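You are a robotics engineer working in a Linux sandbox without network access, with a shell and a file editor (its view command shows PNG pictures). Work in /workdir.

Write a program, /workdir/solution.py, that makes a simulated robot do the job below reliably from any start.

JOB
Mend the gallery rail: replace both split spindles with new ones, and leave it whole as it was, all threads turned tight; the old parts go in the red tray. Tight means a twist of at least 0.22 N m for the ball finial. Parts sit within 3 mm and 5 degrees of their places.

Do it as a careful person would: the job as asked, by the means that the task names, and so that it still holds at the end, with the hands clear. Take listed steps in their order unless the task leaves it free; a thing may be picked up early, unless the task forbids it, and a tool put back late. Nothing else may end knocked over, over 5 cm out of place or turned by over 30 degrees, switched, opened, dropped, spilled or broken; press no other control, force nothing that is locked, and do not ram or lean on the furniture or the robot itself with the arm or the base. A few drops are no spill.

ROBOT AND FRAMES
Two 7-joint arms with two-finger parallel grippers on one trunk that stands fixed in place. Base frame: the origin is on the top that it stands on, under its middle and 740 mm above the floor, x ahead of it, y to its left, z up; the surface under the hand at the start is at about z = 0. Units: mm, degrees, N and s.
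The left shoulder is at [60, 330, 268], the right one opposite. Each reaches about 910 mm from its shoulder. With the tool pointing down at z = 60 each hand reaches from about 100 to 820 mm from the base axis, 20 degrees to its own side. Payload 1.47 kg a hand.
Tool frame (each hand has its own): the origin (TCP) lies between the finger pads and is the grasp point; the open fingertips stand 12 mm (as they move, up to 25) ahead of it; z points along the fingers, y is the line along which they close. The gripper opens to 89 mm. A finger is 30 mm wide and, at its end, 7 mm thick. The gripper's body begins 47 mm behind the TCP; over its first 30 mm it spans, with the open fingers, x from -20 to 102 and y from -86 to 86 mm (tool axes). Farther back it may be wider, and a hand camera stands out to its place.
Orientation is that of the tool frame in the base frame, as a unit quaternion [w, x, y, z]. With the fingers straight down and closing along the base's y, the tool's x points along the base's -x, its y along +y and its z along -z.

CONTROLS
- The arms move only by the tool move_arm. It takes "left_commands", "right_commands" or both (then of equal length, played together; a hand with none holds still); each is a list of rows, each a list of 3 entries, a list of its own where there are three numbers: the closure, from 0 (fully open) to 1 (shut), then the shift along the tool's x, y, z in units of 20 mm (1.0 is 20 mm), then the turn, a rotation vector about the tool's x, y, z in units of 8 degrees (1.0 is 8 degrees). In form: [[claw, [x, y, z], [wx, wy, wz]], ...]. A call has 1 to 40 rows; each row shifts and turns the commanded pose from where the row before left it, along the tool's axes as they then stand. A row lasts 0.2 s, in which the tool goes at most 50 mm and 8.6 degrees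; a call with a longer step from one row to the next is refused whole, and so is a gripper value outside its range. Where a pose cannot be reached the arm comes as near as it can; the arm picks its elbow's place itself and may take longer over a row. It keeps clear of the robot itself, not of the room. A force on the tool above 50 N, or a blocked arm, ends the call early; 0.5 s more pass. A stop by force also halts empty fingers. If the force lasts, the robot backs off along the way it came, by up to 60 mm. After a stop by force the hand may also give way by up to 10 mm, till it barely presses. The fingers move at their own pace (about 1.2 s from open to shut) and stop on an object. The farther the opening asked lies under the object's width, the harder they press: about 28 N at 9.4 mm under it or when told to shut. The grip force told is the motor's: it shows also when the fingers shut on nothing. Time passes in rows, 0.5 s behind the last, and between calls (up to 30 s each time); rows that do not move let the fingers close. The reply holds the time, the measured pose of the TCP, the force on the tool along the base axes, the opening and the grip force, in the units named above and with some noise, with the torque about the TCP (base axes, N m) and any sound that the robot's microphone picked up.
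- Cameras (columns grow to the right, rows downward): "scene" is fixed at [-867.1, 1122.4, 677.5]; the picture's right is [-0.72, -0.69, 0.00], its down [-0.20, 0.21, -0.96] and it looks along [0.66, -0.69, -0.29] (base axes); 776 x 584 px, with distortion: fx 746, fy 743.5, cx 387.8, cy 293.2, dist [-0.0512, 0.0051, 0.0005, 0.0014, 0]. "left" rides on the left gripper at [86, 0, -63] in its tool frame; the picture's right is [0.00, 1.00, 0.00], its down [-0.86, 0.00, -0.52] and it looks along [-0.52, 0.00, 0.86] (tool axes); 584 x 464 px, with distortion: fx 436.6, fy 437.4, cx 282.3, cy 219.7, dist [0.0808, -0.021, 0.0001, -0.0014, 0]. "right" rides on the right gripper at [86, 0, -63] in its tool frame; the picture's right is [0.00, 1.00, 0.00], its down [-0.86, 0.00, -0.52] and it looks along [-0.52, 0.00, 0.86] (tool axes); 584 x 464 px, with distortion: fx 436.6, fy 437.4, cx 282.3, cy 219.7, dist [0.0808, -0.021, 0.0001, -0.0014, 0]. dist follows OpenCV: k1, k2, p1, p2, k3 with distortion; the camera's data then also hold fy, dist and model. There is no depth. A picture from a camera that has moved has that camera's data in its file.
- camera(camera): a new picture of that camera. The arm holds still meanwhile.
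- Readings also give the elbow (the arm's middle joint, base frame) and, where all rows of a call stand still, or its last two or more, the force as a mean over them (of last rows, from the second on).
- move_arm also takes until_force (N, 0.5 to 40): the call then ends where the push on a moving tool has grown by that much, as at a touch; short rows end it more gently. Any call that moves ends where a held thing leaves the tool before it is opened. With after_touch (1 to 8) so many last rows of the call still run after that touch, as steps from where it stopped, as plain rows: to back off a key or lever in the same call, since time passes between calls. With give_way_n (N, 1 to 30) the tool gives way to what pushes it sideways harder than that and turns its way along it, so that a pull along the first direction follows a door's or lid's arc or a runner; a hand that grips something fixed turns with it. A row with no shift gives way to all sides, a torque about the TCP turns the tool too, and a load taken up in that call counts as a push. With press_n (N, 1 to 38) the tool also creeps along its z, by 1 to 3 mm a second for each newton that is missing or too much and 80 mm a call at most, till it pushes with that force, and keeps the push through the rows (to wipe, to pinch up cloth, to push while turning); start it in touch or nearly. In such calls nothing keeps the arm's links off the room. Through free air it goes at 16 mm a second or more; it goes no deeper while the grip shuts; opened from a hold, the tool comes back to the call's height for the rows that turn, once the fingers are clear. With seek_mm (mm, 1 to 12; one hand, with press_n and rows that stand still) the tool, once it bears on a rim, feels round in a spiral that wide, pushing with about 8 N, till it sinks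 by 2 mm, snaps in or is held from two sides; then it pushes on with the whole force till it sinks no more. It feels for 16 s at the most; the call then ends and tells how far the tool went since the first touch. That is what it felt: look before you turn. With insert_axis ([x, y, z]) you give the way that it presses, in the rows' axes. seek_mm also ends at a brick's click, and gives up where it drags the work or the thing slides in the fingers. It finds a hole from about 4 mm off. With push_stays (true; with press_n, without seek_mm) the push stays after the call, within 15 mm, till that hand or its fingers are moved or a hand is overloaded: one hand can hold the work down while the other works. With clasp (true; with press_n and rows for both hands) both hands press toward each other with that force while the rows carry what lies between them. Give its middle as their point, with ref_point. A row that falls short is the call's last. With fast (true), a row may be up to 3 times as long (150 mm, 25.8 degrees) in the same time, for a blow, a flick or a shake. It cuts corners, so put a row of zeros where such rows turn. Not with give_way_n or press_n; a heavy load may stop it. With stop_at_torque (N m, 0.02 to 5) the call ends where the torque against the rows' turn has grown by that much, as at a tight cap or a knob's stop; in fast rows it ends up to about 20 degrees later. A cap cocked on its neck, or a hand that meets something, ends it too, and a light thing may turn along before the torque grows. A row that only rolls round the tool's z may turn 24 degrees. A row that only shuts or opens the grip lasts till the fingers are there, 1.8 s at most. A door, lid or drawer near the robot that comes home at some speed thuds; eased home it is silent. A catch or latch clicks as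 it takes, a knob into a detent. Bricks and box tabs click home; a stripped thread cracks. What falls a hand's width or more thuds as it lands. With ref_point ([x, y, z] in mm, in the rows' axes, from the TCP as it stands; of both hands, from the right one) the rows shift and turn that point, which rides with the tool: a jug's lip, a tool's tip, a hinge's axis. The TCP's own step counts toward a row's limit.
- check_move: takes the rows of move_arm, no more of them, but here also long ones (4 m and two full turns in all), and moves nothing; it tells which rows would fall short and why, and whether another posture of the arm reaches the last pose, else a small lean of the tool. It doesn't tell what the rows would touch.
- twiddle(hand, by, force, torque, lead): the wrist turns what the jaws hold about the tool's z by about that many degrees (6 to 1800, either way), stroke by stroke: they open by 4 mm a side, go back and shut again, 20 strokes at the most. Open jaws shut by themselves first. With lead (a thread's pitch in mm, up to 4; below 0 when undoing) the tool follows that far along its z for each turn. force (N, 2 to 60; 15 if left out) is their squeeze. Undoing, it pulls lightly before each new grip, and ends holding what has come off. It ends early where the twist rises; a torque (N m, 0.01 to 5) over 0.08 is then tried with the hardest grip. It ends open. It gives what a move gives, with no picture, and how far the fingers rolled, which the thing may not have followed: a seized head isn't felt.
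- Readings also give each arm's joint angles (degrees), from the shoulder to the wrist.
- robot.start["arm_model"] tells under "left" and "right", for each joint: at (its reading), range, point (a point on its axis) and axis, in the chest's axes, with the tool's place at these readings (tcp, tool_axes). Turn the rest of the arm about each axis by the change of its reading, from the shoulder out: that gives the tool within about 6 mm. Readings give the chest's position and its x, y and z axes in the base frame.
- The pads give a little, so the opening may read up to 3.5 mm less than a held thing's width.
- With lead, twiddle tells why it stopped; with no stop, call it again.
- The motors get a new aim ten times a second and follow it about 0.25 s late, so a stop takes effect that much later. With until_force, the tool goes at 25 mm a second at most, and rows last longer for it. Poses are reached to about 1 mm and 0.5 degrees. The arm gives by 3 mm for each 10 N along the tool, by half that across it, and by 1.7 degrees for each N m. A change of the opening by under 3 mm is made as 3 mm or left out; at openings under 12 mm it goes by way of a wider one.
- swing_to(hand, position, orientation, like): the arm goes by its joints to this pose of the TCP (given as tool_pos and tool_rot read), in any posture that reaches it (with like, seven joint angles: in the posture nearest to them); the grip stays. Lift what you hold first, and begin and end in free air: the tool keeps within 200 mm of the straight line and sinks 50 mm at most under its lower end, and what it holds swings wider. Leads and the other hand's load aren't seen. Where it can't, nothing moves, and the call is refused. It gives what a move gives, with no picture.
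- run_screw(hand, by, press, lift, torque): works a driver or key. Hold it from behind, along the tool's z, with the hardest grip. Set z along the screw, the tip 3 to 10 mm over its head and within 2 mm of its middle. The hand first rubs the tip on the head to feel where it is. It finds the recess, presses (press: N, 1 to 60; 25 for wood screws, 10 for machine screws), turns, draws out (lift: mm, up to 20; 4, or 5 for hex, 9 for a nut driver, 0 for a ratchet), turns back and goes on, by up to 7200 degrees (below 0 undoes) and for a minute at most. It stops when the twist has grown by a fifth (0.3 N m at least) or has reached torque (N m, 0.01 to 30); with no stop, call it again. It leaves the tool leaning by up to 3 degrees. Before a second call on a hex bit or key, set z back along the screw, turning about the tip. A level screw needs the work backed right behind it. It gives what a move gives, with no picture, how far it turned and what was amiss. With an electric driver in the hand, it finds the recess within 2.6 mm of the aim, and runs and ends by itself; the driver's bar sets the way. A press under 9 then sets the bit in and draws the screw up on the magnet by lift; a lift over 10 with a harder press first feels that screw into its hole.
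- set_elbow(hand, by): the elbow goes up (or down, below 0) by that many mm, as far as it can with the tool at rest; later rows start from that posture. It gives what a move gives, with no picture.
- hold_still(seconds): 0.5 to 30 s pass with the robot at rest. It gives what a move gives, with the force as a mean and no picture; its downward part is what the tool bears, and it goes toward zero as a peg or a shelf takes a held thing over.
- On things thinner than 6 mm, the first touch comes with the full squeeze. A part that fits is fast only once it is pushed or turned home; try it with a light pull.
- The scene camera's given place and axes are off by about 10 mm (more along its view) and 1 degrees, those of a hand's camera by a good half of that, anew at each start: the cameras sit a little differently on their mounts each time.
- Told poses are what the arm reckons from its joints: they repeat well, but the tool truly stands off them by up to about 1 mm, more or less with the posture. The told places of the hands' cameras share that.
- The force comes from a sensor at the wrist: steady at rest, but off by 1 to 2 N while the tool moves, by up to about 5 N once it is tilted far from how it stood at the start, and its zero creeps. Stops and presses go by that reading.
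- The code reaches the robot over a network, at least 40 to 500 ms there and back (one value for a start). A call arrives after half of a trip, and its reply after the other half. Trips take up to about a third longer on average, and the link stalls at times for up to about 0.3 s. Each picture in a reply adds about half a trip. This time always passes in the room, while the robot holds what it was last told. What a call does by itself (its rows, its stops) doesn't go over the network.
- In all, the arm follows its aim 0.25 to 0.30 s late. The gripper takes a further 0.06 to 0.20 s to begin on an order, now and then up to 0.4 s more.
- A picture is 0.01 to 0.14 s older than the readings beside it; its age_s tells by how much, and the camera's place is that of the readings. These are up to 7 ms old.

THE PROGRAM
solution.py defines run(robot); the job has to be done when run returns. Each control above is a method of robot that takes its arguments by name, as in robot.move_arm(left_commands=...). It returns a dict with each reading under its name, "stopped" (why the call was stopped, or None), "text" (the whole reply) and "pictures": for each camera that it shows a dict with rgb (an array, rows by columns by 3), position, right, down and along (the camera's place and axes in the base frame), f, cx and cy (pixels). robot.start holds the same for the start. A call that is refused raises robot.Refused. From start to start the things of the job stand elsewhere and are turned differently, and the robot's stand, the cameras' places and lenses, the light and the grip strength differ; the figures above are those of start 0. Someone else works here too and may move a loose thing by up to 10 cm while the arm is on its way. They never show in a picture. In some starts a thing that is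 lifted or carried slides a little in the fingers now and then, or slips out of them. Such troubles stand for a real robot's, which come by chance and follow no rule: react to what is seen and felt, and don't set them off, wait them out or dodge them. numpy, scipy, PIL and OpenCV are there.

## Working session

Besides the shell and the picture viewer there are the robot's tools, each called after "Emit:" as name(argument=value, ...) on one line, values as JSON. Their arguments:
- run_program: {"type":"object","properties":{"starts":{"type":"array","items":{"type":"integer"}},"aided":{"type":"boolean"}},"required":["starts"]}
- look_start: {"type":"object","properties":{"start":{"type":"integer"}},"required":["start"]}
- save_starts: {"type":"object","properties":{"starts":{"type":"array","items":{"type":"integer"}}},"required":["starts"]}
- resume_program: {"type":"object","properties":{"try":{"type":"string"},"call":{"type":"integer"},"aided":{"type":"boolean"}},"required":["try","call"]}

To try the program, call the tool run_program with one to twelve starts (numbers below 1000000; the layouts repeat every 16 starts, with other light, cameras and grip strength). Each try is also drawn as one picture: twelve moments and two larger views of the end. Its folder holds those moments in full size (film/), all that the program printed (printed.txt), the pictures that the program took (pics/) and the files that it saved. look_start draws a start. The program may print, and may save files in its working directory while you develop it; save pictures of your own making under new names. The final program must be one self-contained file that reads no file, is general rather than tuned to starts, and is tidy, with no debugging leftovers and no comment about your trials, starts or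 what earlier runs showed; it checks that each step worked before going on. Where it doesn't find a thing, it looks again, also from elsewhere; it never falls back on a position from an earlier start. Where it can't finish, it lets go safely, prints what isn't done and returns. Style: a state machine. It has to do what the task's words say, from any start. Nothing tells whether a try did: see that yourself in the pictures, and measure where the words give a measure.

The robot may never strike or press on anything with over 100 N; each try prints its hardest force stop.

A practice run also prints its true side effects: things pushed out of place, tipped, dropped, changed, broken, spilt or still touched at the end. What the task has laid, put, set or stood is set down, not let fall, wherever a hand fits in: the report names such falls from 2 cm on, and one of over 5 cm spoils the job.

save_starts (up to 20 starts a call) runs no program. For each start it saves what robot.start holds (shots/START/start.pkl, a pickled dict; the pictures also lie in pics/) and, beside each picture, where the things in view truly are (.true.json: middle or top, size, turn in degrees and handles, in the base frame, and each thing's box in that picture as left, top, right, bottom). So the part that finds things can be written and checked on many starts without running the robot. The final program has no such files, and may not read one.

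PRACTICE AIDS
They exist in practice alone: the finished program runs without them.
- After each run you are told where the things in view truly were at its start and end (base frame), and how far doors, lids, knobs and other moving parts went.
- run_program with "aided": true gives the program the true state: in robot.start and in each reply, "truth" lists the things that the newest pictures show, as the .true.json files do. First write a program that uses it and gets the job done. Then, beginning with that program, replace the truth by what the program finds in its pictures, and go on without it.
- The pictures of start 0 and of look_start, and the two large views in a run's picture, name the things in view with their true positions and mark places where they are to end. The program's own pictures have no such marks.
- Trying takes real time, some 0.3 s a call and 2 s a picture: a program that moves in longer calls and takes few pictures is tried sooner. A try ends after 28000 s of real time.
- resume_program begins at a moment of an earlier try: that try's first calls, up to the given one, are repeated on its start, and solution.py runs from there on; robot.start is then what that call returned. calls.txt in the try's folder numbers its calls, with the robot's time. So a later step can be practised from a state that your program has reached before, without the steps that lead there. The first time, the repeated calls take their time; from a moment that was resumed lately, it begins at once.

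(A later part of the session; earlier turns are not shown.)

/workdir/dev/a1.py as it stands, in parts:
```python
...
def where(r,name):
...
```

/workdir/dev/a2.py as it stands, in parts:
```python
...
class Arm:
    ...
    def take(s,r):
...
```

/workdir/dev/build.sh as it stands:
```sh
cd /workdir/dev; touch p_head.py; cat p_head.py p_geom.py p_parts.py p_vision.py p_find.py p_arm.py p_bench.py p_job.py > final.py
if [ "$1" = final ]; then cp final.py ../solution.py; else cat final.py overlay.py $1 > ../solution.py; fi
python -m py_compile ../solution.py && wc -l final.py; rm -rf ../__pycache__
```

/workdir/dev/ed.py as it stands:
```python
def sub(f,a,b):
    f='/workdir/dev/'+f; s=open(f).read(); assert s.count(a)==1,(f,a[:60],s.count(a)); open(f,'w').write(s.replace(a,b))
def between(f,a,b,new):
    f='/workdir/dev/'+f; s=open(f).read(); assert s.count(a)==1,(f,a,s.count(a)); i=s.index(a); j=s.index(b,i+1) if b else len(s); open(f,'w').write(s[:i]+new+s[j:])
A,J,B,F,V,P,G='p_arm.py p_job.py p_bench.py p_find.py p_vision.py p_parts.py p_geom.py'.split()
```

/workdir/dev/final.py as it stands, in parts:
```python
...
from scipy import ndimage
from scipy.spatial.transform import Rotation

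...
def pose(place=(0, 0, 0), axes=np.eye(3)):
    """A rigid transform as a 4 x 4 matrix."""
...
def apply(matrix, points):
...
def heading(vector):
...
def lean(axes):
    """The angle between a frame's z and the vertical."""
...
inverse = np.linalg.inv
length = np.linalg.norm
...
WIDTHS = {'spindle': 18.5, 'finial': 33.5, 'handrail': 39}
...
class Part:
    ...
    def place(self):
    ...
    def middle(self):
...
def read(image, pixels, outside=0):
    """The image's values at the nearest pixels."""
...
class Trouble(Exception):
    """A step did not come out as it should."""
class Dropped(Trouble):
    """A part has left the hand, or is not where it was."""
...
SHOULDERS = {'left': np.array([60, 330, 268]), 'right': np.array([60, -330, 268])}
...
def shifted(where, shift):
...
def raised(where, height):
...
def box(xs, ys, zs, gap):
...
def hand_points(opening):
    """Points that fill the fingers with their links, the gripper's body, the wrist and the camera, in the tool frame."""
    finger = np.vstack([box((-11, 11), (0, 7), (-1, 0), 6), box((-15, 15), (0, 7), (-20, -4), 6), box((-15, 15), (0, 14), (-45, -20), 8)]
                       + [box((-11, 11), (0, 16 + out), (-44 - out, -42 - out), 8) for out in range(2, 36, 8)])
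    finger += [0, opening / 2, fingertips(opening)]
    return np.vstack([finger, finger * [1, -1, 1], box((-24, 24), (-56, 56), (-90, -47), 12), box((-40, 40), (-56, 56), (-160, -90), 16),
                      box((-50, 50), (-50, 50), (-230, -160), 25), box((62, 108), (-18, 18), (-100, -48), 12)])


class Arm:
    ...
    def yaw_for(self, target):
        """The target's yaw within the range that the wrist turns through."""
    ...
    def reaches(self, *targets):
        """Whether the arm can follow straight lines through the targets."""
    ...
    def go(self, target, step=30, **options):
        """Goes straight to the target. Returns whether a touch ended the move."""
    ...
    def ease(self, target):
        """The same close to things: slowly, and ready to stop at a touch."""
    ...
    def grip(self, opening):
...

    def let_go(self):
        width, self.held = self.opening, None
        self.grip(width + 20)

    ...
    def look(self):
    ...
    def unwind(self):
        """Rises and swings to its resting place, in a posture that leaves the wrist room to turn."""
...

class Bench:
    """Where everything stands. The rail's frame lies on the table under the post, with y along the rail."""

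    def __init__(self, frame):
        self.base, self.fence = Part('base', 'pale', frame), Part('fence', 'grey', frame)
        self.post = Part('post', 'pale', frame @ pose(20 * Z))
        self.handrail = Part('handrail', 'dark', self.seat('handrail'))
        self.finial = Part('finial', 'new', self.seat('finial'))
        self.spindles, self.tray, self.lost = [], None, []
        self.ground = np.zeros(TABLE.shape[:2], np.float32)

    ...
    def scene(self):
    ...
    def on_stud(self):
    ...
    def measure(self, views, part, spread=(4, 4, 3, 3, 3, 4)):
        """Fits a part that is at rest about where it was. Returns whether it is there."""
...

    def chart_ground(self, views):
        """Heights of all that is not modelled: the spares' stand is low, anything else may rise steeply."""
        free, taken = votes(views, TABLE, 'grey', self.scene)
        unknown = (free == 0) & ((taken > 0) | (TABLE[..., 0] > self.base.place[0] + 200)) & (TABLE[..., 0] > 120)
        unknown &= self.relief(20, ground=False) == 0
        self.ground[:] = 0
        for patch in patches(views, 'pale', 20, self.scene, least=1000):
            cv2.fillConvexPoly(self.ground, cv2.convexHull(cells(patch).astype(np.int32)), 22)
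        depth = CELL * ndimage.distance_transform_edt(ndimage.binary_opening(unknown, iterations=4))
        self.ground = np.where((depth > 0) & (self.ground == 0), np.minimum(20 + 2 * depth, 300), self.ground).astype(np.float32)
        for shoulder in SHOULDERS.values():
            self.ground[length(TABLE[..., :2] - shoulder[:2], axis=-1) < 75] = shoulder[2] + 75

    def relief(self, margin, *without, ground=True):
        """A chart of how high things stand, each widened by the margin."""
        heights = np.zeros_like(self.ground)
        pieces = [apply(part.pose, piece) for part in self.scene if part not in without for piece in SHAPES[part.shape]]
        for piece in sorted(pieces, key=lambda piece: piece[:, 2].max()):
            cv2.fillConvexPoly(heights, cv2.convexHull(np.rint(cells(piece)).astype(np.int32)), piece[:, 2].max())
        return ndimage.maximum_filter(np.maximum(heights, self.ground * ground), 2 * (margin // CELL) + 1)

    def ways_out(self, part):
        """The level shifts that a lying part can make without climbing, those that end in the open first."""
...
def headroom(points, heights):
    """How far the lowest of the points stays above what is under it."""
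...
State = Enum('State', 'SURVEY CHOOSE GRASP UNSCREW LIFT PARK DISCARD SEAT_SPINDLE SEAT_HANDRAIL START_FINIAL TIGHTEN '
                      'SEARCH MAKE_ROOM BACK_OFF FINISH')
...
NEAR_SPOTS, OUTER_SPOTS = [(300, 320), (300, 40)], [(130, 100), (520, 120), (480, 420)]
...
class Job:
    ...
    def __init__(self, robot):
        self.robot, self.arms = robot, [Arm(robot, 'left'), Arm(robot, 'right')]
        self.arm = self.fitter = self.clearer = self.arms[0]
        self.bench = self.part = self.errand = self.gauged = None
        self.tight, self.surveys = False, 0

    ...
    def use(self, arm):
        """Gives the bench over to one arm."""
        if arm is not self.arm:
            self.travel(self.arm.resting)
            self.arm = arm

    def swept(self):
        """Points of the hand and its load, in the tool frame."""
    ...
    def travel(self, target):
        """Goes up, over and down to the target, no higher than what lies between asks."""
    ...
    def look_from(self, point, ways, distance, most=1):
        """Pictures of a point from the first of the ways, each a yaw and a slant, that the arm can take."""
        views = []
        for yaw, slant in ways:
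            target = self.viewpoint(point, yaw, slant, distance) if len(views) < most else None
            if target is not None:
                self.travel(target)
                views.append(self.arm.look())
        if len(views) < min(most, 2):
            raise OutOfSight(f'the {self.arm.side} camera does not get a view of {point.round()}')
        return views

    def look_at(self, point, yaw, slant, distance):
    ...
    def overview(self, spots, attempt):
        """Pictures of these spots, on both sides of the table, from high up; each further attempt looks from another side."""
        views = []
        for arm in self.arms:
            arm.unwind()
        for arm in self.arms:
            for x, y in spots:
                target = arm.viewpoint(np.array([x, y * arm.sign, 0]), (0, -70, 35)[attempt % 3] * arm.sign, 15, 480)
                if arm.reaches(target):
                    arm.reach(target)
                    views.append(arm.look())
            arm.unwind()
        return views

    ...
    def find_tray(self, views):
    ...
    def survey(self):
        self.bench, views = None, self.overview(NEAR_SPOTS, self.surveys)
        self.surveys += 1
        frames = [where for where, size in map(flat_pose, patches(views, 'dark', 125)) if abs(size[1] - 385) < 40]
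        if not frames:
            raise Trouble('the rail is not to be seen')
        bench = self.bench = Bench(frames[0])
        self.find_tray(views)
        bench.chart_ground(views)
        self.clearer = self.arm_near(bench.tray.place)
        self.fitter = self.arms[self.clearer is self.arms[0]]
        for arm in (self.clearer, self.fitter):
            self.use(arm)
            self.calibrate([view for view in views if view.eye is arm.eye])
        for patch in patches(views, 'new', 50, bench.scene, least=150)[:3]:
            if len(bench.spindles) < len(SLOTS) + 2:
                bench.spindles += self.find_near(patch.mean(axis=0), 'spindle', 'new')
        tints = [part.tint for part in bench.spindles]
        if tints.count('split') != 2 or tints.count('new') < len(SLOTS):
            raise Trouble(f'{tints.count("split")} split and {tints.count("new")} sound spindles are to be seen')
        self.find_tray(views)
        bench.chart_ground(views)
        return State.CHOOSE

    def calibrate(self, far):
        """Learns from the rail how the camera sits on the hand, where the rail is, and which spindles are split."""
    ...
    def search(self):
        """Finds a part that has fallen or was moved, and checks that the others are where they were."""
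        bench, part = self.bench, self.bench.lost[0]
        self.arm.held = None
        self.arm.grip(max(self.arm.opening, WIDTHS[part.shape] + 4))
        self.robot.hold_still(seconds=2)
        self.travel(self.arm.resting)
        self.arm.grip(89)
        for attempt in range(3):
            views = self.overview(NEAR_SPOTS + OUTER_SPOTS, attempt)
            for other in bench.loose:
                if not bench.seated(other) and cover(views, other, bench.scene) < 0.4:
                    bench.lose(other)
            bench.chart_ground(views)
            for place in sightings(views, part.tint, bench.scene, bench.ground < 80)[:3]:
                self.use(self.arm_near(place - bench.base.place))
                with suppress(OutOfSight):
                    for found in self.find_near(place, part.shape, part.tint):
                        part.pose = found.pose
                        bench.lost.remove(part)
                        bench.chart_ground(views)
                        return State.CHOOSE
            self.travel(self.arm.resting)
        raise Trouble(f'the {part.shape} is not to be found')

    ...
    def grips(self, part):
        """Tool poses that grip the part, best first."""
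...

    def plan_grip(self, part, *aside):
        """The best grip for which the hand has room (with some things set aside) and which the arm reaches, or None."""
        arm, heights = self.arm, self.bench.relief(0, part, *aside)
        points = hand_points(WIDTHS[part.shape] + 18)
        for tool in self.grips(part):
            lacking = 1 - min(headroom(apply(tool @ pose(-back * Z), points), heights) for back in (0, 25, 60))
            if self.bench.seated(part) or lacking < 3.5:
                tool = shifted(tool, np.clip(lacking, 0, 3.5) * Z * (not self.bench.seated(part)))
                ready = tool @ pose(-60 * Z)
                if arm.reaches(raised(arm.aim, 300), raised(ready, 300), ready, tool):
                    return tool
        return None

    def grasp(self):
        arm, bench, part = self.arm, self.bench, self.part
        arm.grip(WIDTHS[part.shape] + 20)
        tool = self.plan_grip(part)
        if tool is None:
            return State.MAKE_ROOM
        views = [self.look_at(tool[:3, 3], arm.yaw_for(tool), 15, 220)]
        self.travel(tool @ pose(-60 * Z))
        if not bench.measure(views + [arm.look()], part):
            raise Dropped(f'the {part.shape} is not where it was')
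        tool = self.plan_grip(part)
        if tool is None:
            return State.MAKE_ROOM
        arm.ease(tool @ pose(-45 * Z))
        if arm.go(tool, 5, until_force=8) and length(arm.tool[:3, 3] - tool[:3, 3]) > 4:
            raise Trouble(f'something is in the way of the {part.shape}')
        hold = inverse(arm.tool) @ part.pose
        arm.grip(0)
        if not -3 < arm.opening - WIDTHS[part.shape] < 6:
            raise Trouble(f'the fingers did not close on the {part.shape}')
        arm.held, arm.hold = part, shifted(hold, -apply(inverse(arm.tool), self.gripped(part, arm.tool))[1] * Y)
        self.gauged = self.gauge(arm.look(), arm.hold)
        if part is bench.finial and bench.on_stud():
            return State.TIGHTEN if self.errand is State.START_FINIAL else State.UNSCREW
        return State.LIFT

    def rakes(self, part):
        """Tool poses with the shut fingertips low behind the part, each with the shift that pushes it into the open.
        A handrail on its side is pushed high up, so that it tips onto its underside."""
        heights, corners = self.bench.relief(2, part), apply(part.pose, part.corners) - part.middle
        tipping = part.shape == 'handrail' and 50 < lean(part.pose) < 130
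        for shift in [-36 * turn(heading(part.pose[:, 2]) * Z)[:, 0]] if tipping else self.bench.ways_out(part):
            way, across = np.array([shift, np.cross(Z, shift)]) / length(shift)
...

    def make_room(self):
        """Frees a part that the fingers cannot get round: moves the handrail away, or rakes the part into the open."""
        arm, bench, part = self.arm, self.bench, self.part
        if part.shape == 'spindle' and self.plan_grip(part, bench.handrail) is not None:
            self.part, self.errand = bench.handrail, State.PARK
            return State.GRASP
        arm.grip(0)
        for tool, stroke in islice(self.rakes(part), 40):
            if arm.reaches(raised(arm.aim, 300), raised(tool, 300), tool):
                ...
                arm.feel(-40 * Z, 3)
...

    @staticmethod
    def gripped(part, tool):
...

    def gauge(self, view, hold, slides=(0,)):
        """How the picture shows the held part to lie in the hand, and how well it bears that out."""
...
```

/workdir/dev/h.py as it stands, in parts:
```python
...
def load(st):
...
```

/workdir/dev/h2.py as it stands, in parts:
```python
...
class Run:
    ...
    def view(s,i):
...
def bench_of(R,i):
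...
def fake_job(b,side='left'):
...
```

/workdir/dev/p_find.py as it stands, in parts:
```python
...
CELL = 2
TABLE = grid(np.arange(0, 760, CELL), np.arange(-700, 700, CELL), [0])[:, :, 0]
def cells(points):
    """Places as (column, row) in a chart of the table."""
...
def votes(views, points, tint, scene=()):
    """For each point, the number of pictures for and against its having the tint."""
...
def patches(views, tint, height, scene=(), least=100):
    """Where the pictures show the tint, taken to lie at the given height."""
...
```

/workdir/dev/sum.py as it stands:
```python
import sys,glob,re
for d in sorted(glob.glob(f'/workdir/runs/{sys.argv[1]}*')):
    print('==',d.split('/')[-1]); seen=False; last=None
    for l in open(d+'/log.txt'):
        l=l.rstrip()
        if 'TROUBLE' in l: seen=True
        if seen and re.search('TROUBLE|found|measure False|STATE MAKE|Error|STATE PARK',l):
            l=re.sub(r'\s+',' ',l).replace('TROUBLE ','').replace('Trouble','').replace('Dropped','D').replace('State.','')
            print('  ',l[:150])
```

```bash
cd /workdir; cat > dev/leaf.py <<'E'
import pickle,glob,sys
for d in sorted(glob.glob(f'/workdir/runs/{sys.argv[1]}*')):
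    try: D=pickle.load(open(d+'/data.pkl','rb'))
    except Exception: continue
    last=None; lt=0
    for i,e in enumerate(D):
        for t in e['truth'] or []:
            if t['name']=='rail leaflet':
                c=(t['centre'],t['yaw'])
                if last and c!=last: print(d.split('/')[-1],f"t {lt:.0f}..{e['t']:.0f}",e['tag'],last,c)
                last=c; lt=e['t']
E
python dev/leaf.py 01[6789]; python dev/leaf.py 020; python dev/sum.py 020_start0;  python dev/sum.py 020_start8;  python dev/sum.py 020_start21; grep -B3 "forearm" runs/020_start0/log.txt | cut -c1-150 | head -12
```

```text
018_start0 t 655..659 SEARCH ([522.0, -345.0, 133.0], -79.0) ([525.0, -345.0, 133.0], -80.0)
018_start0 t 718..723 SEARCH ([525.0, -345.0, 133.0], -80.0) ([528.0, -346.0, 133.0], -81.0)
020_start0 t 586..605 CHOOSE ([522.0, -345.0, 133.0], -79.0) ([525.0, -344.0, 133.0], -80.0)
020_start0 t 616..636 CHOOSE ([525.0, -344.0, 133.0], -80.0) ([528.0, -343.0, 133.0], -80.0)
020_start0 t 646..665 CHOOSE ([528.0, -343.0, 133.0], -80.0) ([582.0, -323.0, 133.0], -94.0)
020_start16 t 435..438 SEARCH ([522.0, -345.0, 133.0], -79.0) ([528.0, -345.0, 133.0], -80.0)
== 020_start0
   [360] D('(injected) handrail at [283. -12. 186.]')
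   [439] found [288. -46. 24.] ['handrail/dark mid=[283.1 -25.7 12.9] lean=179.8 ERR=[-1.9 0.3 2.9] t180']
   [473] D('(injected) split at [235. -80. 131.]')
   [547] found [ 204. -166. 40.] []
   [563] found [306. -28. 24.] ['spindle/split mid=[335.1 -28.2 20.4] lean=107.3 ERR=[-1.9 -1.2 -1.6] t106']
   [588] ('the right arm was stopped: stopped in row 4 (right hand): the arm was blocked (forearm on something outside); the commanded pose is now the me
   [618] ('the right arm was stopped: stopped in row 4 (right hand): the arm was blocked (forearm on something outside); the commanded pose is now the me
   [648] ('the right arm was stopped: stopped in row 4 (right hand): the arm was blocked (forearm on something outside); the commanded pose is now the me
   [829] D('(injected) new at [243. 248. 124.]')
   [910] found [240. 248. 64.] ['spindle/new mid=[242.8 247.5 65. ] lean=0.0 ERR=[0.8 0.5 0. ] t0']
   [992] D('(injected) new at [254. 186. 131.]')
   [1069] found [246. 194. 24.] ['spindle/new mid=[244.9 199.3 27. ] lean=100.0 ERR=[0.9 0.3 1. ] t100']
   [1101] STATE PARK ('spindle', 'new') SEAT_SPINDLE
   [1183] STATE MAKE_ROOM ('handrail', 'dark') SEAT_HANDRAIL
   [1202] D('the handrail had to be raked into the open')
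   [1279] found [342. -34. 48.] ['handrail/dark mid=[323.4 -28.5 12. ] lean=179.9 ERR=[-1.6 -2.5 2. ] t180']
   [1306] STATE MAKE_ROOM ('handrail', 'dark') SEAT_HANDRAIL
   [1326] D('the handrail had to be raked into the open')
   [1405] found [378. -40. 40.] ['handrail/dark mid=[368.1 -28.3 11.3] lean=180.0']
   [1435] STATE MAKE_ROOM ('handrail', 'dark') SEAT_HANDRAIL
   [1454] D('the handrail had to be raked into the open')
   [1533] found [420. -46. 40.] ['handrail/dark mid=[413.8 -27.4 11.9] lean=179.9']
   [1558] STATE MAKE_ROOM ('handrail', 'dark') SEAT_HANDRAIL
   [1578] D('the handrail had to be raked into the open')
   [1664] found [378. -40. 32.] ['handrail/dark mid=[365.6 -27.4 12.1] lean=179.9']
   [1692] STATE MAKE_ROOM ('handrail', 'dark') SEAT_HANDRAIL
   [1711] D('the handrail had to be raked into the open')
== 020_start8
   [316] D('(injected) finial at [361. 238. 115.]')
   [388] found [432. 188. 24.] ['finial/new mid=[430.9 185.2 16. ] lean=87.0 ERR=[-1.1 0.2 -0. ] t87']
   [422] STATE PARK ('handrail', 'dark') PARK
   [429] D('(injected) handrail at [359. 43. 38.]')
   [503] found [366. 44. 24.] ['handrail/dark mid=[358.5 43.6 9.3] lean=0.0 ERR=[-1.5 -0.4 -0.7] t0']
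   [560] D('(injected) split at [ 307. -310. 142.]')
   [636] found [ 348. -340. 48.] ['spindle/split mid=[ 334.6 -334.2 33. ] lean=64.7 ERR=[ 0.6 -0.2 1. ] t65']
   [726] D('the spindle slipped out of the right hand')
   [805] found [ 288. -100. 16.] ['spindle/split mid=[ 284.8 -108.2 10.7] lean=92.7 ERR=[-0.2 -0.2 -0.3] t92']
   [830] ('the right arm does not reach [ 271. -181. 81.]')
   [860] ('the right arm does not reach [ 271. -181. 81.]')
   [890] ('the right arm does not reach [ 271. -181. 81.]')
   [920] ('the right arm does not reach [ 271. -181. 81.]')
   [948] ('the right arm does not reach [ 271. -181. 81.]')
== 020_start21
   [298] D('(injected) finial at [324. 244. 189.]')
   [360] found [306. 215. 24.] ['finial/new mid=[303.6 216.3 24.9] lean=0.2 ERR=[ 0.6 -0.7 -0.1] t0']
   [389] STATE PARK ('handrail', 'dark') PARK
   [392] D('(injected) handrail at [368. 94. 186.]')
   [453] found [366. 116. 32.] ['handrail/dark mid=[358.8 93. 9.8] lean=0.1 ERR=[ 0.8 -0. -0.2] t0']
   [500] D('(injected) split at [277. 20. 134.]')
   [568] found [270. 20. 56.] ['spindle/split mid=[267.6 21.7 56.7] lean=0.1 ERR=[ 0.6 0.7 -0.3] t0']
   [656] D('(injected) split at [299. -48. 145.]')
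   [720] found [192. 188. 24.] []
   [733] found [228. 152. 80.] []
   [751] found [318. -94. 16.] ['spindle/split mid=[314.7 -97.3 10.4] lean=92.8 ERR=[-0.3 0.7 -0.6] t92']
   [876] D('(injected) new at [257. 265. 134.]')
   [937] found [276. 272. 16.] ['spindle/new mid=[273.9 261.7 11.8] lean=92.3 ERR=[ 0.9 -0.3 0.8] t92']
   [948] STATE MAKE_ROOM ('spindle', 'new') SEAT_SPINDLE
   [950] ('the left hand cannot get at the spindle')
   [966] STATE MAKE_ROOM ('spindle', 'new') SEAT_SPINDLE
   [967] ('the left hand cannot get at the spindle')
   [984] STATE MAKE_ROOM ('spindle', 'new') SEAT_SPINDLE
   [986] ('the left hand cannot get at the spindle')
   [1003] STATE MAKE_ROOM ('spindle', 'new') SEAT_SPINDLE
   [1004] ('the left hand cannot get at the spindle')
   [1019] STATE MAKE_ROOM ('spindle', 'new') SEAT_SPINDLE
   [1021] ('the left hand cannot get at the spindle')
[578]    move r [ 335.5 -101.2  254.3] yaw -15 pitch 17 F [-0.2 -0.3 -0.6] o 38.4 q4,7 125.0 35.0  
[586]    move r [388.1 -37.8 153.7] yaw 170 pitch -16 F [-0.2 -0.1 -0.7] o 38.4 q4,7 119.0 -137.0  
[586]    look 63
[588]    move r [417.5 -41.6  90.4] yaw 170 pitch -39 F [ 0.1 -0.5 -0.9] o 38.4 q4,7 99.0 -145.0  stopped in row 4 (right hand): the arm was blocked (
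[588] TROUBLE Trouble('the right arm was stopped: stopped in row 4 (right hand): the arm was blocked (forearm on something outside); the commanded pos
--
[609]    move r [ 336.5 -101.2  254.3] yaw -15 pitch 17 F [-0.2 -0.2 -0.8] o 38.4 q4,7 125.0 37.0  
[616]    move r [388.3 -36.8 153.7] yaw 170 pitch -16 F [-0.3 -0.7 -0.8] o 38.4 q4,7 119.0 -138.0  
[616]    look 66
[618]    move r [420.  -40.5  89.7] yaw 170 pitch -40 F [-1.2  0.1 -3.2] o 38.4 q4,7 98.0 -146.0  stopped in row 4 (right hand): the arm was blocked (
[618] TROUBLE Trouble('the right arm was stopped: stopped in row 4 (right hand): the arm was blocked (forearm on something outside); the commanded pos
--
```

```bash
cd /workdir; awk -F'[][]' '$2>=428 && $2<=440' runs/020_start16/log.txt | cut -c1-130; awk -F'[][]' '$2>=815 && $2<=831' runs/020_start8/log.txt | cut -c1-150; python - <<'E'
import pickle,glob,numpy as np
np.set_printoptions(precision=0,suppress=True)
f=sorted(glob.glob('/workdir/shots/*/start.pkl'))[0]; s=pickle.load(open(f,'rb')); m=s['arm_model']['left']
print(m.keys() if isinstance(m,dict) else type(m))
A=np.array(m['tool_axes']); t=np.array(m['tcp'])
for j in m.get('joints',[]): print(j['range'],np.array(j['point']),A@(np.array(j['point'])-t))
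import json
for t in json.load(open(glob.glob('/workdir/shots/0/pics/*scene.true.json')[0])):
    if isinstance(t,dict) and 'leaflet' in t.get('name',''): print(t)
E
python dev/g1.py 020_start21 left | head -1
```

```text
[428]    move r [ 539.2 -420.5  399.9] yaw -0 pitch -16 F [-0.6 -0.2  0.4] o 88.9 q4,7 105.0 -15.0  
[430]    swin r [ 301.2 -429.6  400.1] yaw 0 pitch -0 F [-0.5  0.   0.4] o 88.9 q4,7 122.0 -17.0  
[435]    move r [ 376.9 -166.3  230.6] yaw 60 pitch -3 F [-0.4 -0.2  0.3] o 88.9 q4,7 140.0 -39.0  
[435]    look 46
[438]    move r [ 454.5 -226.7  212.5] yaw -0 pitch 9 F [-1.5  0.   1.6] o 88.9 q4,7 123.0 12.0  
[438]    look 47
[440]    move r [ 376.1 -286.   230.4] yaw -60 pitch -4 F [-0.4 -0.2  0.3] o 88.9 q4,7 146.0 64.0  
[440]    look 48
[440]  found [ 342. -226.   16.] ['spindle/split mid=[ 341.2 -224.7   10.6] lean=92.4 ERR=[ 0.2  0.3 -0.4] t92']
[440] STATE CHOOSE ('spindle', 'split') State.DISCARD
[817]    move r [337.7 -51.2 253. ] yaw -15 pitch 17 F [1.  0.1 0.1] o 88.8 q4,7 120.0 44.0  
[817]    look 98
[817]  rail 0.94 [205.   25.1   0.    0.    0.   -0. ] mount [ 0.7  1.8 -0.2  0.4  0.3  0.4]
[817] STATE GRASP ('spindle', 'split') State.DISCARD
[820]    move r [337.8 -51.2 252.9] yaw -15 pitch 17 F [0.9 0.2 0.2] o 38.4 q4,7 120.0 44.0  
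[825]    move r [ 276.5 -157.2  157.7] yaw 80 pitch -16 F [1.  0.2 0.4] o 38.4 q4,7 169.0 -64.0  
[825]    look 99
[827]    move r [ 272.9 -173.2  106.3] yaw 80 pitch -27 F [1.5 0.4 0.4] o 38.4 q4,7 177.0 -99.0  
[828]    move r [ 272.9 -173.   106.3] yaw 79 pitch -27 F [0.7 0.2 0.3] o 38.4 q4,7 177.0 -98.0  
[829]    move r [ 272.9 -173.1  106.3] yaw 79 pitch -27 F [0.8 0.2 0.3] o 38.4 q4,7 177.0 -98.0  
[830]    move r [ 272.9 -173.1  106.3] yaw 79 pitch -27 F [0.6 0.2 0.3] o 38.4 q4,7 177.0 -98.0  
[830] TROUBLE Trouble('the right arm does not reach [ 271. -181.   81.]')
[830] STATE BACK_OFF ('spindle', 'split') State.DISCARD
dict_keys(['at', 'range', 'point', 'axis', 'slides', 'tcp', 'tool_axes'])
new [273.85 261.71  11.8 ] 92.31912627112938 -92.59862610361178 0.5811309378027474
```

```bash
cd /workdir; python - <<'E'
import pickle,glob,numpy as np,json
np.set_printoptions(precision=0,suppress=True)
f=sorted(glob.glob('/workdir/shots/*/start.pkl'))[0]; s=pickle.load(open(f,'rb')); m=s['arm_model']['left']
A=np.array(m['tool_axes']); t=np.array(m['tcp'])
for r,p in zip(m['range'],m['point']): print(r,np.array(p),A@(np.array(p)-t))
j=json.load(open(glob.glob('/workdir/shots/0/pics/*scene.true.json')[0]))
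j=j if isinstance(j,list) else sum([v for v in j.values() if isinstance(v,list)],[])
print([t for t in j if 'leaflet' in t['name']])
E
cat > dev/g8.py <<'E'
exec(open('/workdir/dev/h2.py').read())
R=Run('020_start21')
idx=[i for i,d in enumerate(R.D) if d['tag']=='CHOOSE'][-1]
b=bench_of(R,idx); j=fake_job(b,'left')
views=[R.view(i) for i in [i for i,d in enumerate(R.D) if d['tag']=='SEARCH'][-13:-3]]
b.chart_ground(views)
p=[p for p in b.spindles if p.tint=='new' and lean(p.pose)>45][0]
print([(round(heading(w)),round(length(w))) for w in b.ways_out(p)], b.handrail.middle)
print([j.plan_grip(p,*o) is not None for o in ([],[b.finial],[b.handrail],[b.finial,b.handrail])],len(list(j.rakes(p))))
H=b.relief(0); im=cv2.applyColorMap(np.clip(H*4,0,255).astype(np.uint8),cv2.COLORMAP_JET)[::-1,::-1].copy()
cv2.imwrite('/workdir/view/m.png',cv2.resize(im,None,fx=1.6,fy=1.6))
E
python dev/g8.py
```

```text
[-175.0, 175.0] [ 60. 330.   0.] [327. 269.  63.]
[-116.0, 118.0] [ 60. 330.   0.] [327. 269.  63.]
[-175.0, 175.0] [ 14. 361. 288.] [ 373.  300. -225.]
[-3.0, 181.0] [ 54. 329. 298.] [ 333.  267. -234.]
[-175.0, 175.0] [327. 109. 310.] [  59.   47. -247.]
[-95.0, 178.0] [327. 109. 310.] [  59.   47. -247.]
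[-175.0, 175.0] [387.  61. 213.] [   0.   -0. -150.]
[{'name': 'rail leaflet', 'centre': [522.0, -345.0, 133.0], 'size': [420.0, 193.0, 265.0], 'yaw': -79.0, 'tilt': 0, 'foot_top_z': [0.0, 265.0], 'box': [343, 210, 451, 322]}]
[(-90, 24), (-90, 40)] [358.75  92.99   9.77]
[False, False, False, False] 0
```

View /workdir/view/m.png

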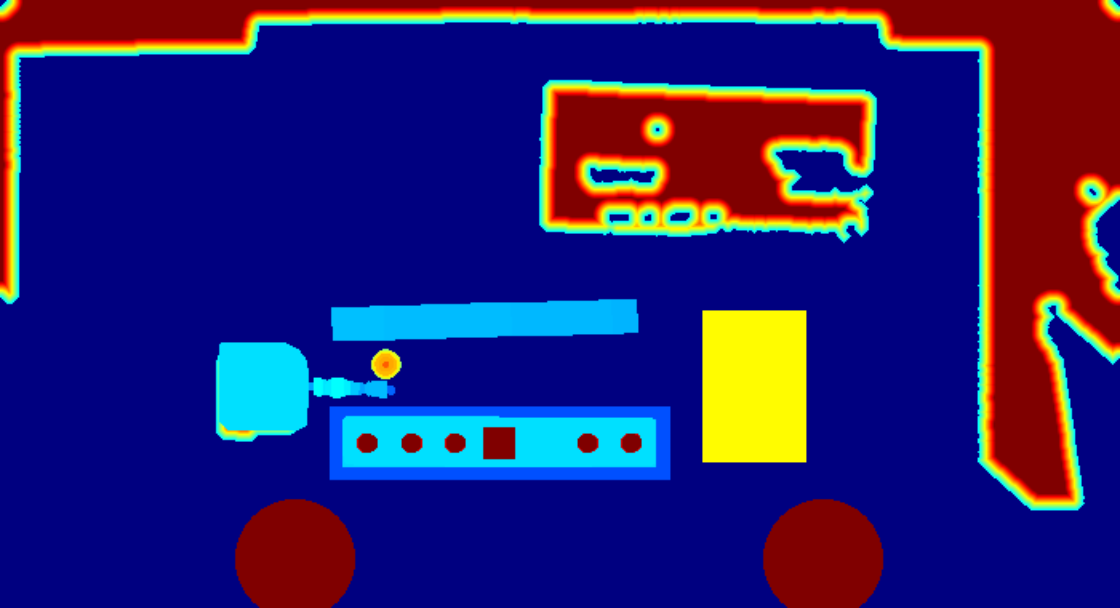

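```bash
cd /workdir; python - <<'E'
exec(open('dev/ed.py').read())
between(B,"    def chart_ground(","    def relief(",'''    def chart_ground(self, views):
        """Heights of all that is not modelled: the spares' stand is low, anything broad counts as tall,
        and what is small or out of sight as a steep mound."""
        free, taken = votes(views, TABLE, 'grey', self.scene)
        self.ground[:] = 0
        for patch in patches(views, 'pale', 20, self.scene, least=1000):
            cv2.fillConvexPoly(self.ground, cv2.convexHull(cells(patch).astype(np.int32)), 22)
        unknown = (free == 0) & (self.relief(20) == 0) & (TABLE[..., 0] > 120)
        filled = ndimage.binary_opening(unknown & (taken > 0), iterations=4)
        broad = ndimage.binary_opening(ndimage.binary_closing(filled, iterations=12), iterations=16)
        unseen = unknown & (TABLE[..., 0] > self.base.place[0] + 200) & (taken == 0)
        depth = CELL * ndimage.distance_transform_edt(filled | broad | ndimage.binary_opening(unseen | filled, iterations=4))
        self.ground[depth > 0] = np.where(broad, TALL, np.minimum(20 + 2 * depth, TALL))[depth > 0]
        for shoulder in SHOULDERS.values():
            self.ground[length(TABLE[..., :2] - shoulder[:2], axis=-1) < 75] = shoulder[2] + 75

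''')
sub(B,"def relief(self, margin, *without, ground=True):","def relief(self, margin, without=None):")
sub(B,"if part not in without for piece","if part is not without for piece")
sub(B,"self.ground * ground","self.ground")
sub(B,"class Bench:","TALL = 280\n\n\nclass Bench:")
sub(B,"bench\n\nTALL","bench\n\nTALL")
sub(A,"box((-50, 50), (-50, 50), (-230, -160), 25), box((62, 108), (-18, 18), (-100, -48), 12)])","box((-50, 50), (-50, 50), (-220, -160), 25), box((-95, 95), (-95, 95), (-290, -220), 32),\n                      box((62, 108), (-18, 18), (-100, -48), 12)])")
between(J,"    def plan_grip(","    def grasp(",'''    def plan_grip(self, part):
        """The best grip that has not failed, for which the hand has room and which the arm reaches; or None."""
        arm, heights, seated = self.arm, self.bench.relief(0, part), self.bench.seated(part)
        points = hand_points(WIDTHS[part.shape] + 18)
        for tool in self.grips(part):
            if any(length(tool[:3, 3] - failed[:3, 3]) < 8 and length(tool[:3, :3] - failed[:3, :3]) < 0.2 for failed in self.failed):
                continue
            lacking = 1 - min(headroom(apply(tool @ pose(-back * Z), points), heights) for back in (0, 25, 60))
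            if seated or lacking < 3.5:
                tool = tool if seated else shifted(tool, max(lacking, 0) * Z)
                ready = tool @ pose(-60 * Z)
                if arm.reaches(raised(arm.aim, 300), raised(ready, 300), ready, tool):
                    return tool
        return None

''')
between(J,"    def grasp(","    def rakes(",'''    def close_in(self, part, tool):
        """Measures the part from close by and shuts the fingers on it."""
        arm = self.arm
        views = [self.look_at(tool[:3, 3], arm.yaw_for(tool), 15, 220)]
        self.travel(tool @ pose(-60 * Z))
        if not self.bench.measure(views + [arm.look()], part):
            raise Dropped(f'the {part.shape} is not where it was')
        tool = self.plan_grip(part)
        if tool is None:
            raise Trouble(f'there is no room for the fingers at the {part.shape}')
        if length(tool[:3, :3] - arm.aim[:3, :3]) > 0.2 or length(apply(tool, -60 * Z) - arm.aim[:3, 3]) > 20:
            self.travel(tool @ pose(-60 * Z))
        arm.ease(tool @ pose(-45 * Z))
        if arm.go(tool, 5, until_force=8) and length(arm.tool[:3, 3] - tool[:3, 3]) > 4:
            raise Trouble(f'something is in the way of the {part.shape}')
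        arm.take(part)

    def grasp(self):
        arm, bench, part = self.arm, self.bench, self.part
        arm.grip(WIDTHS[part.shape] + 20)
        tool = self.plan_grip(part)
        if tool is None:
            self.failed.clear()
            return State.MAKE_ROOM
        try:
            self.close_in(part, tool)
        except Trouble:
            self.failed.append(tool)
            raise
        self.failed.clear()
        self.gauged = self.gauge(arm.look(), arm.hold)
        if part is bench.finial and bench.on_stud():
            return State.TIGHTEN if self.errand is State.START_FINIAL else State.UNSCREW
        return State.LIFT

''')
between(J,"    @staticmethod","    def gauge(","")
sub(A,"    def let_go(self):",'''    def take(self, part):
        """Shuts the fingers on a part, which draws its middle line between the pads."""
        hold, line = inverse(self.tool) @ part.pose, part.pose[:3, 1 if part.shape == 'handrail' else 2]
        between = apply(inverse(self.tool), part.middle + line * (line @ (self.tool[:3, 3] - part.middle)))
        self.grip(0)
        if not -3 < self.opening - WIDTHS[part.shape] < 6:
            raise Trouble(f'the fingers did not close on the {part.shape}')
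        self.held, self.hold = part, shifted(hold, -between[1] * Y)

    def let_go(self):''')
sub(J,"self.tight, self.surveys = False, 0","self.tight, self.surveys, self.failed = False, 0, []")
sub(J,'''        """Frees a part that the fingers cannot get round: moves the handrail away, or rakes the part into the open."""
        arm, bench, part = self.arm, self.bench, self.part
        if part.shape == 'spindle' and self.plan_grip(part, bench.handrail) is not None:
            self.part, self.errand = bench.handrail, State.PARK
            return State.GRASP
        arm.grip(0)
        for tool, stroke in islice(self.rakes(part), 40):''','''        """Frees a fallen part that the fingers cannot get round: moves a neighbour away, or rakes the part into the open."""
        arm, bench, part = self.arm, self.bench, self.part
        for other in {bench.finial, bench.handrail} - {part}:
            gap = cdist(apply(part.pose, part.corners), apply(other.pose, other.corners)).min()
            if gap < 24 and not bench.seated(other) and self.plan_grip(other) is not None:
                self.part, self.errand = other, State.PARK
                return State.GRASP
        arm.grip(0)
        for tool, stroke in islice(self.rakes(part), 40 * (part.middle[2] < 45)):''')
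sub(G,"from scipy.spatial.transform","from scipy.spatial.distance import cdist\nfrom scipy.spatial.transform")
E
sh dev/build.sh inj.py; python dev/g2.py 018_start0 018_start4 018_start8 020_start1
```

```text
1362 final.py
```

View /workdir/view/m.png

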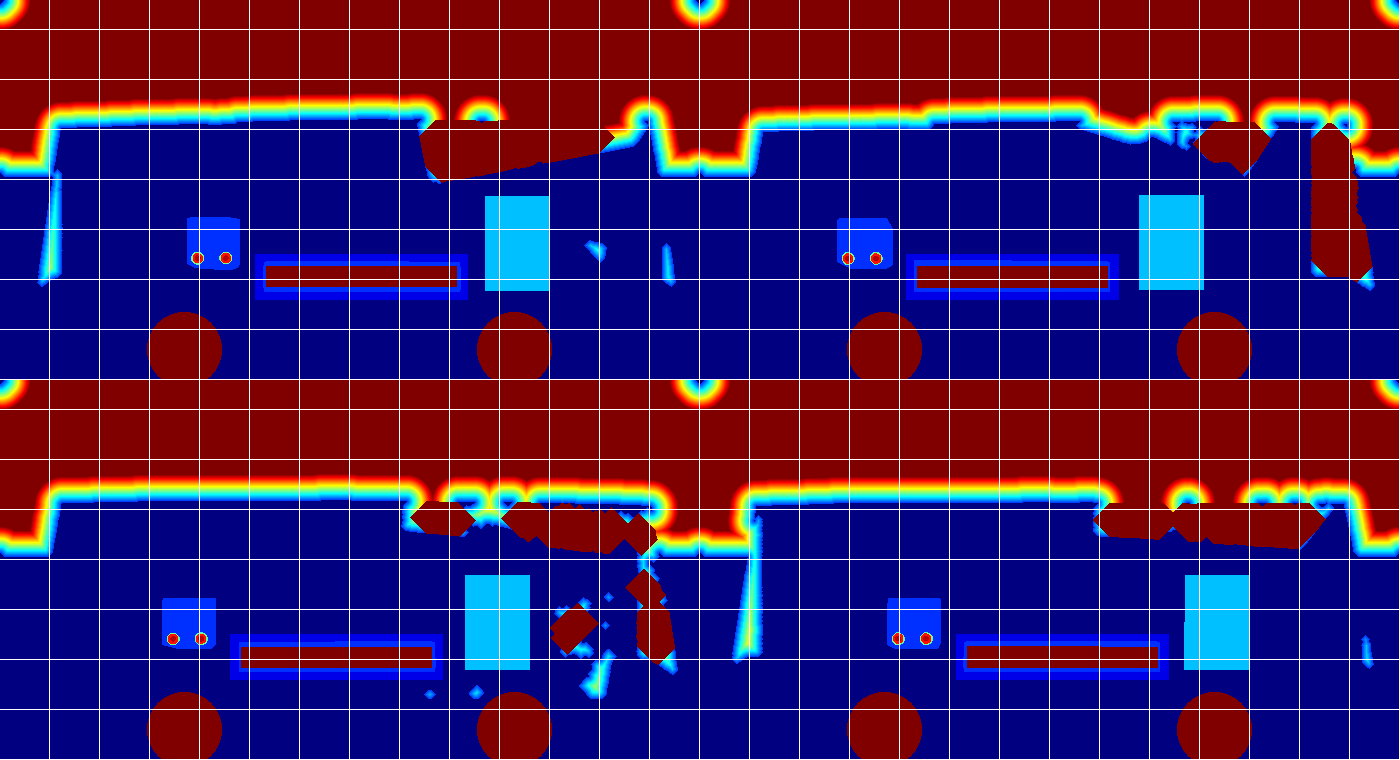

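```bash
cd /workdir; python - <<'E'
exec(open('dev/ed.py').read())
between(B,"    def chart_ground(","        for shoulder in",'''    def chart_ground(self, views):
        """Heights of all that is not modelled: the spares' stand is low, anything broad is tall, the rest a steep mound."""
        free, taken = votes(views, TABLE, 'grey', self.scene)
        self.ground[:] = 0
        for patch in patches(views, 'pale', 20, self.scene, least=1000):
            if length(patch.mean(axis=0) - self.base.place) < 420 and np.ptp(patch, axis=0).max() < 160:
                cv2.fillConvexPoly(self.ground, cv2.convexHull(cells(patch).astype(np.int32)), 22)
        ahead = TABLE[..., 0] - self.base.place[0]
        unknown = (free == 0) & ((taken > 1) | (ahead > 200)) & (ahead > -80) & (self.relief(20) == 0)
        unknown = ndimage.binary_opening(unknown, iterations=4)
        broad = ndimage.binary_opening(ndimage.binary_closing(unknown, iterations=12), iterations=16)
        self.ground[unknown] = np.minimum(20 + 2 * CELL * ndimage.distance_transform_edt(unknown), TALL)[unknown]
        self.ground[broad] = TALL
''')
sub(J,"""        self.find_tray(views)
        bench.chart_ground(views)
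        self.clearer""","""        self.find_tray(views)
        all_round = views + self.overview(OUTER_SPOTS, 0)
        bench.chart_ground(all_round)
        self.clearer""")
sub(J,"""        self.find_tray(views)
        bench.chart_ground(views)
        return State.CHOOSE""","""        self.find_tray(views)
        bench.chart_ground(all_round)
        return State.CHOOSE""")
sub(J,"""        views = []
        for arm in self.arms:
            arm.unwind()
        for arm in self.arms:
""","""        views = []
        for arm in self.arms:
""")
sub(J,"""        self.bench, views = None, self.overview(NEAR""","""        for arm in self.arms:
            arm.unwind()
        self.bench, views = None, self.overview(NEAR""")
sub(J,"""        self.travel(self.arm.resting)
        self.arm.grip(89)
        for attempt in range(3):
""","""        for attempt in range(3):
            self.travel(self.arm.resting)
            self.arm.grip(89)
""")
sub(J,"""                        return State.CHOOSE
            self.travel(self.arm.resting)
""","""                        return State.CHOOSE
""")
E
cat > dev/g2.py <<'E'
exec(open('/workdir/dev/h2.py').read())
out=[]
for name in sys.argv[1:]:
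    R=Run(name)
    S=[i for i,d in enumerate(R.D) if d['tag']=='SEARCH' and d['p'][2]>370 and abs(d['R'][2,2]+0.96)<.02][:10] or list(range(10))
    b=bench_of(R,S[-1]+4 if S[0] else [i for i,d in enumerate(R.D) if d['tag']=='CHOOSE'][0]); views=[R.view(i) for i in S]
    for v,i in zip(views,S):
        k=[d for d in R.D if d['side']==R.D[i]['side']][-1]; v.eye.mount=k['mount']
    b.chart_ground(views)
    H=b.relief(0); im=cv2.applyColorMap(np.clip(H*2,0,255).astype(np.uint8),cv2.COLORMAP_JET)[::-1,::-1].copy()
    out.append(im)
cv2.imwrite('/workdir/view/m.png',cv2.resize(np.vstack([np.hstack(out[i:i+2]) for i in range(0,len(out),2)]),None,fx=.75,fy=.75))
E
sh dev/build.sh; python dev/g2.py 020_start0 020_start4 020_start8 020_start1 020_start16 020_start22
```

```text
1362 final.py
```

View /workdir/view/m.png

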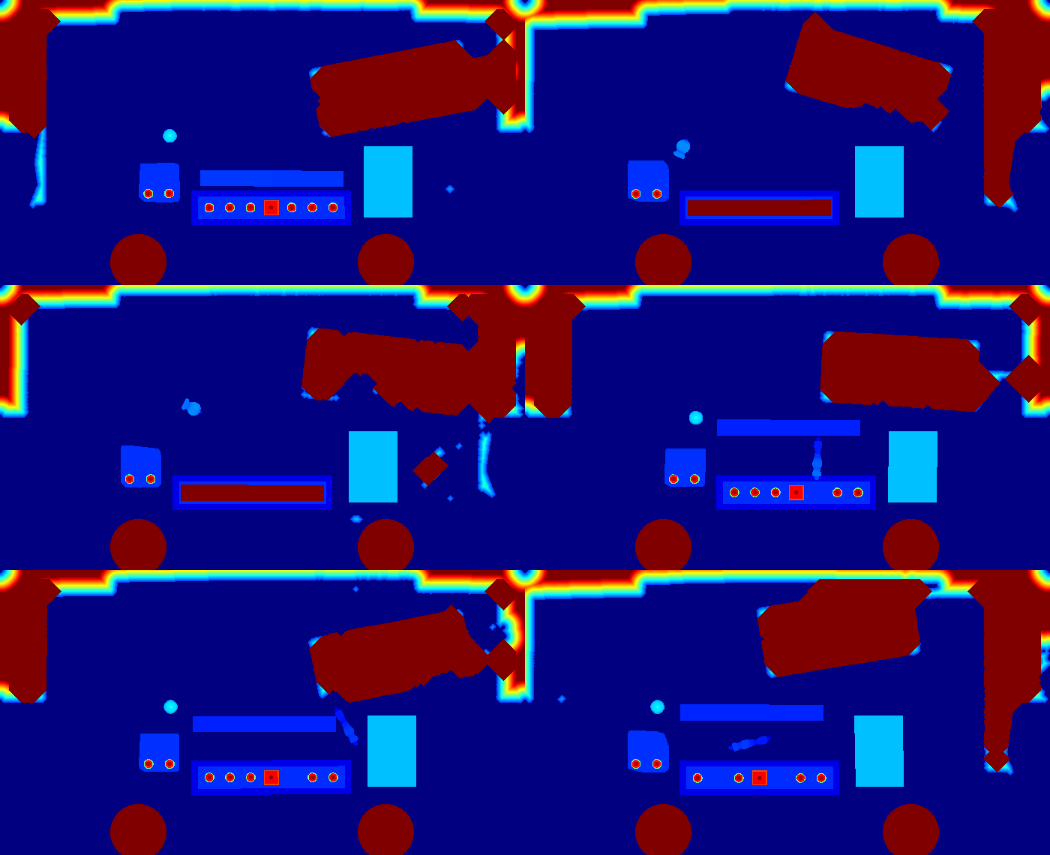

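```bash
cd /workdir && ls dev tries 2>/dev/null | head -80 && wc -l dev/p_*.py solution.py && cat dev/build.sh
```

```text
dev:
a1.py
a2.py
build.sh
cam0.py
dump.py
e1.py
e2.py
e3.py
e4.py
e5.py
ed.py
final.py
g1.py
g2.py
g3.py
g4.py
g5.py
g6.py
g7.py
g8.py
h.py
h2.py
inj.py
kin.py
leaf.py
lib0.py
mont.py
mounts.pkl
overlay.py
p_arm.py
p_bench.py
p_find.py
p_geom.py
p_head.py
p_job.py
p_parts.py
p_vision.py
sum.py
t1.py
t2.py
t3.py
t4.py
t5.py
t6.py
t7.py
t8.py
t9.py
x1.py
   202 dev/p_arm.py
   127 dev/p_bench.py
   112 dev/p_find.py
    80 dev/p_geom.py
     0 dev/p_head.py
   599 dev/p_job.py
    58 dev/p_parts.py
   184 dev/p_vision.py
  1429 solution.py
  2791 total
cd /workdir/dev; touch p_head.py; cat p_head.py p_geom.py p_parts.py p_vision.py p_find.py p_arm.py p_bench.py p_job.py > final.py
if [ "$1" = final ]; then cp final.py ../solution.py; else cat final.py overlay.py $1 > ../solution.py; fi
python -m py_compile ../solution.py && wc -l final.py; rm -rf ../__pycache__
```

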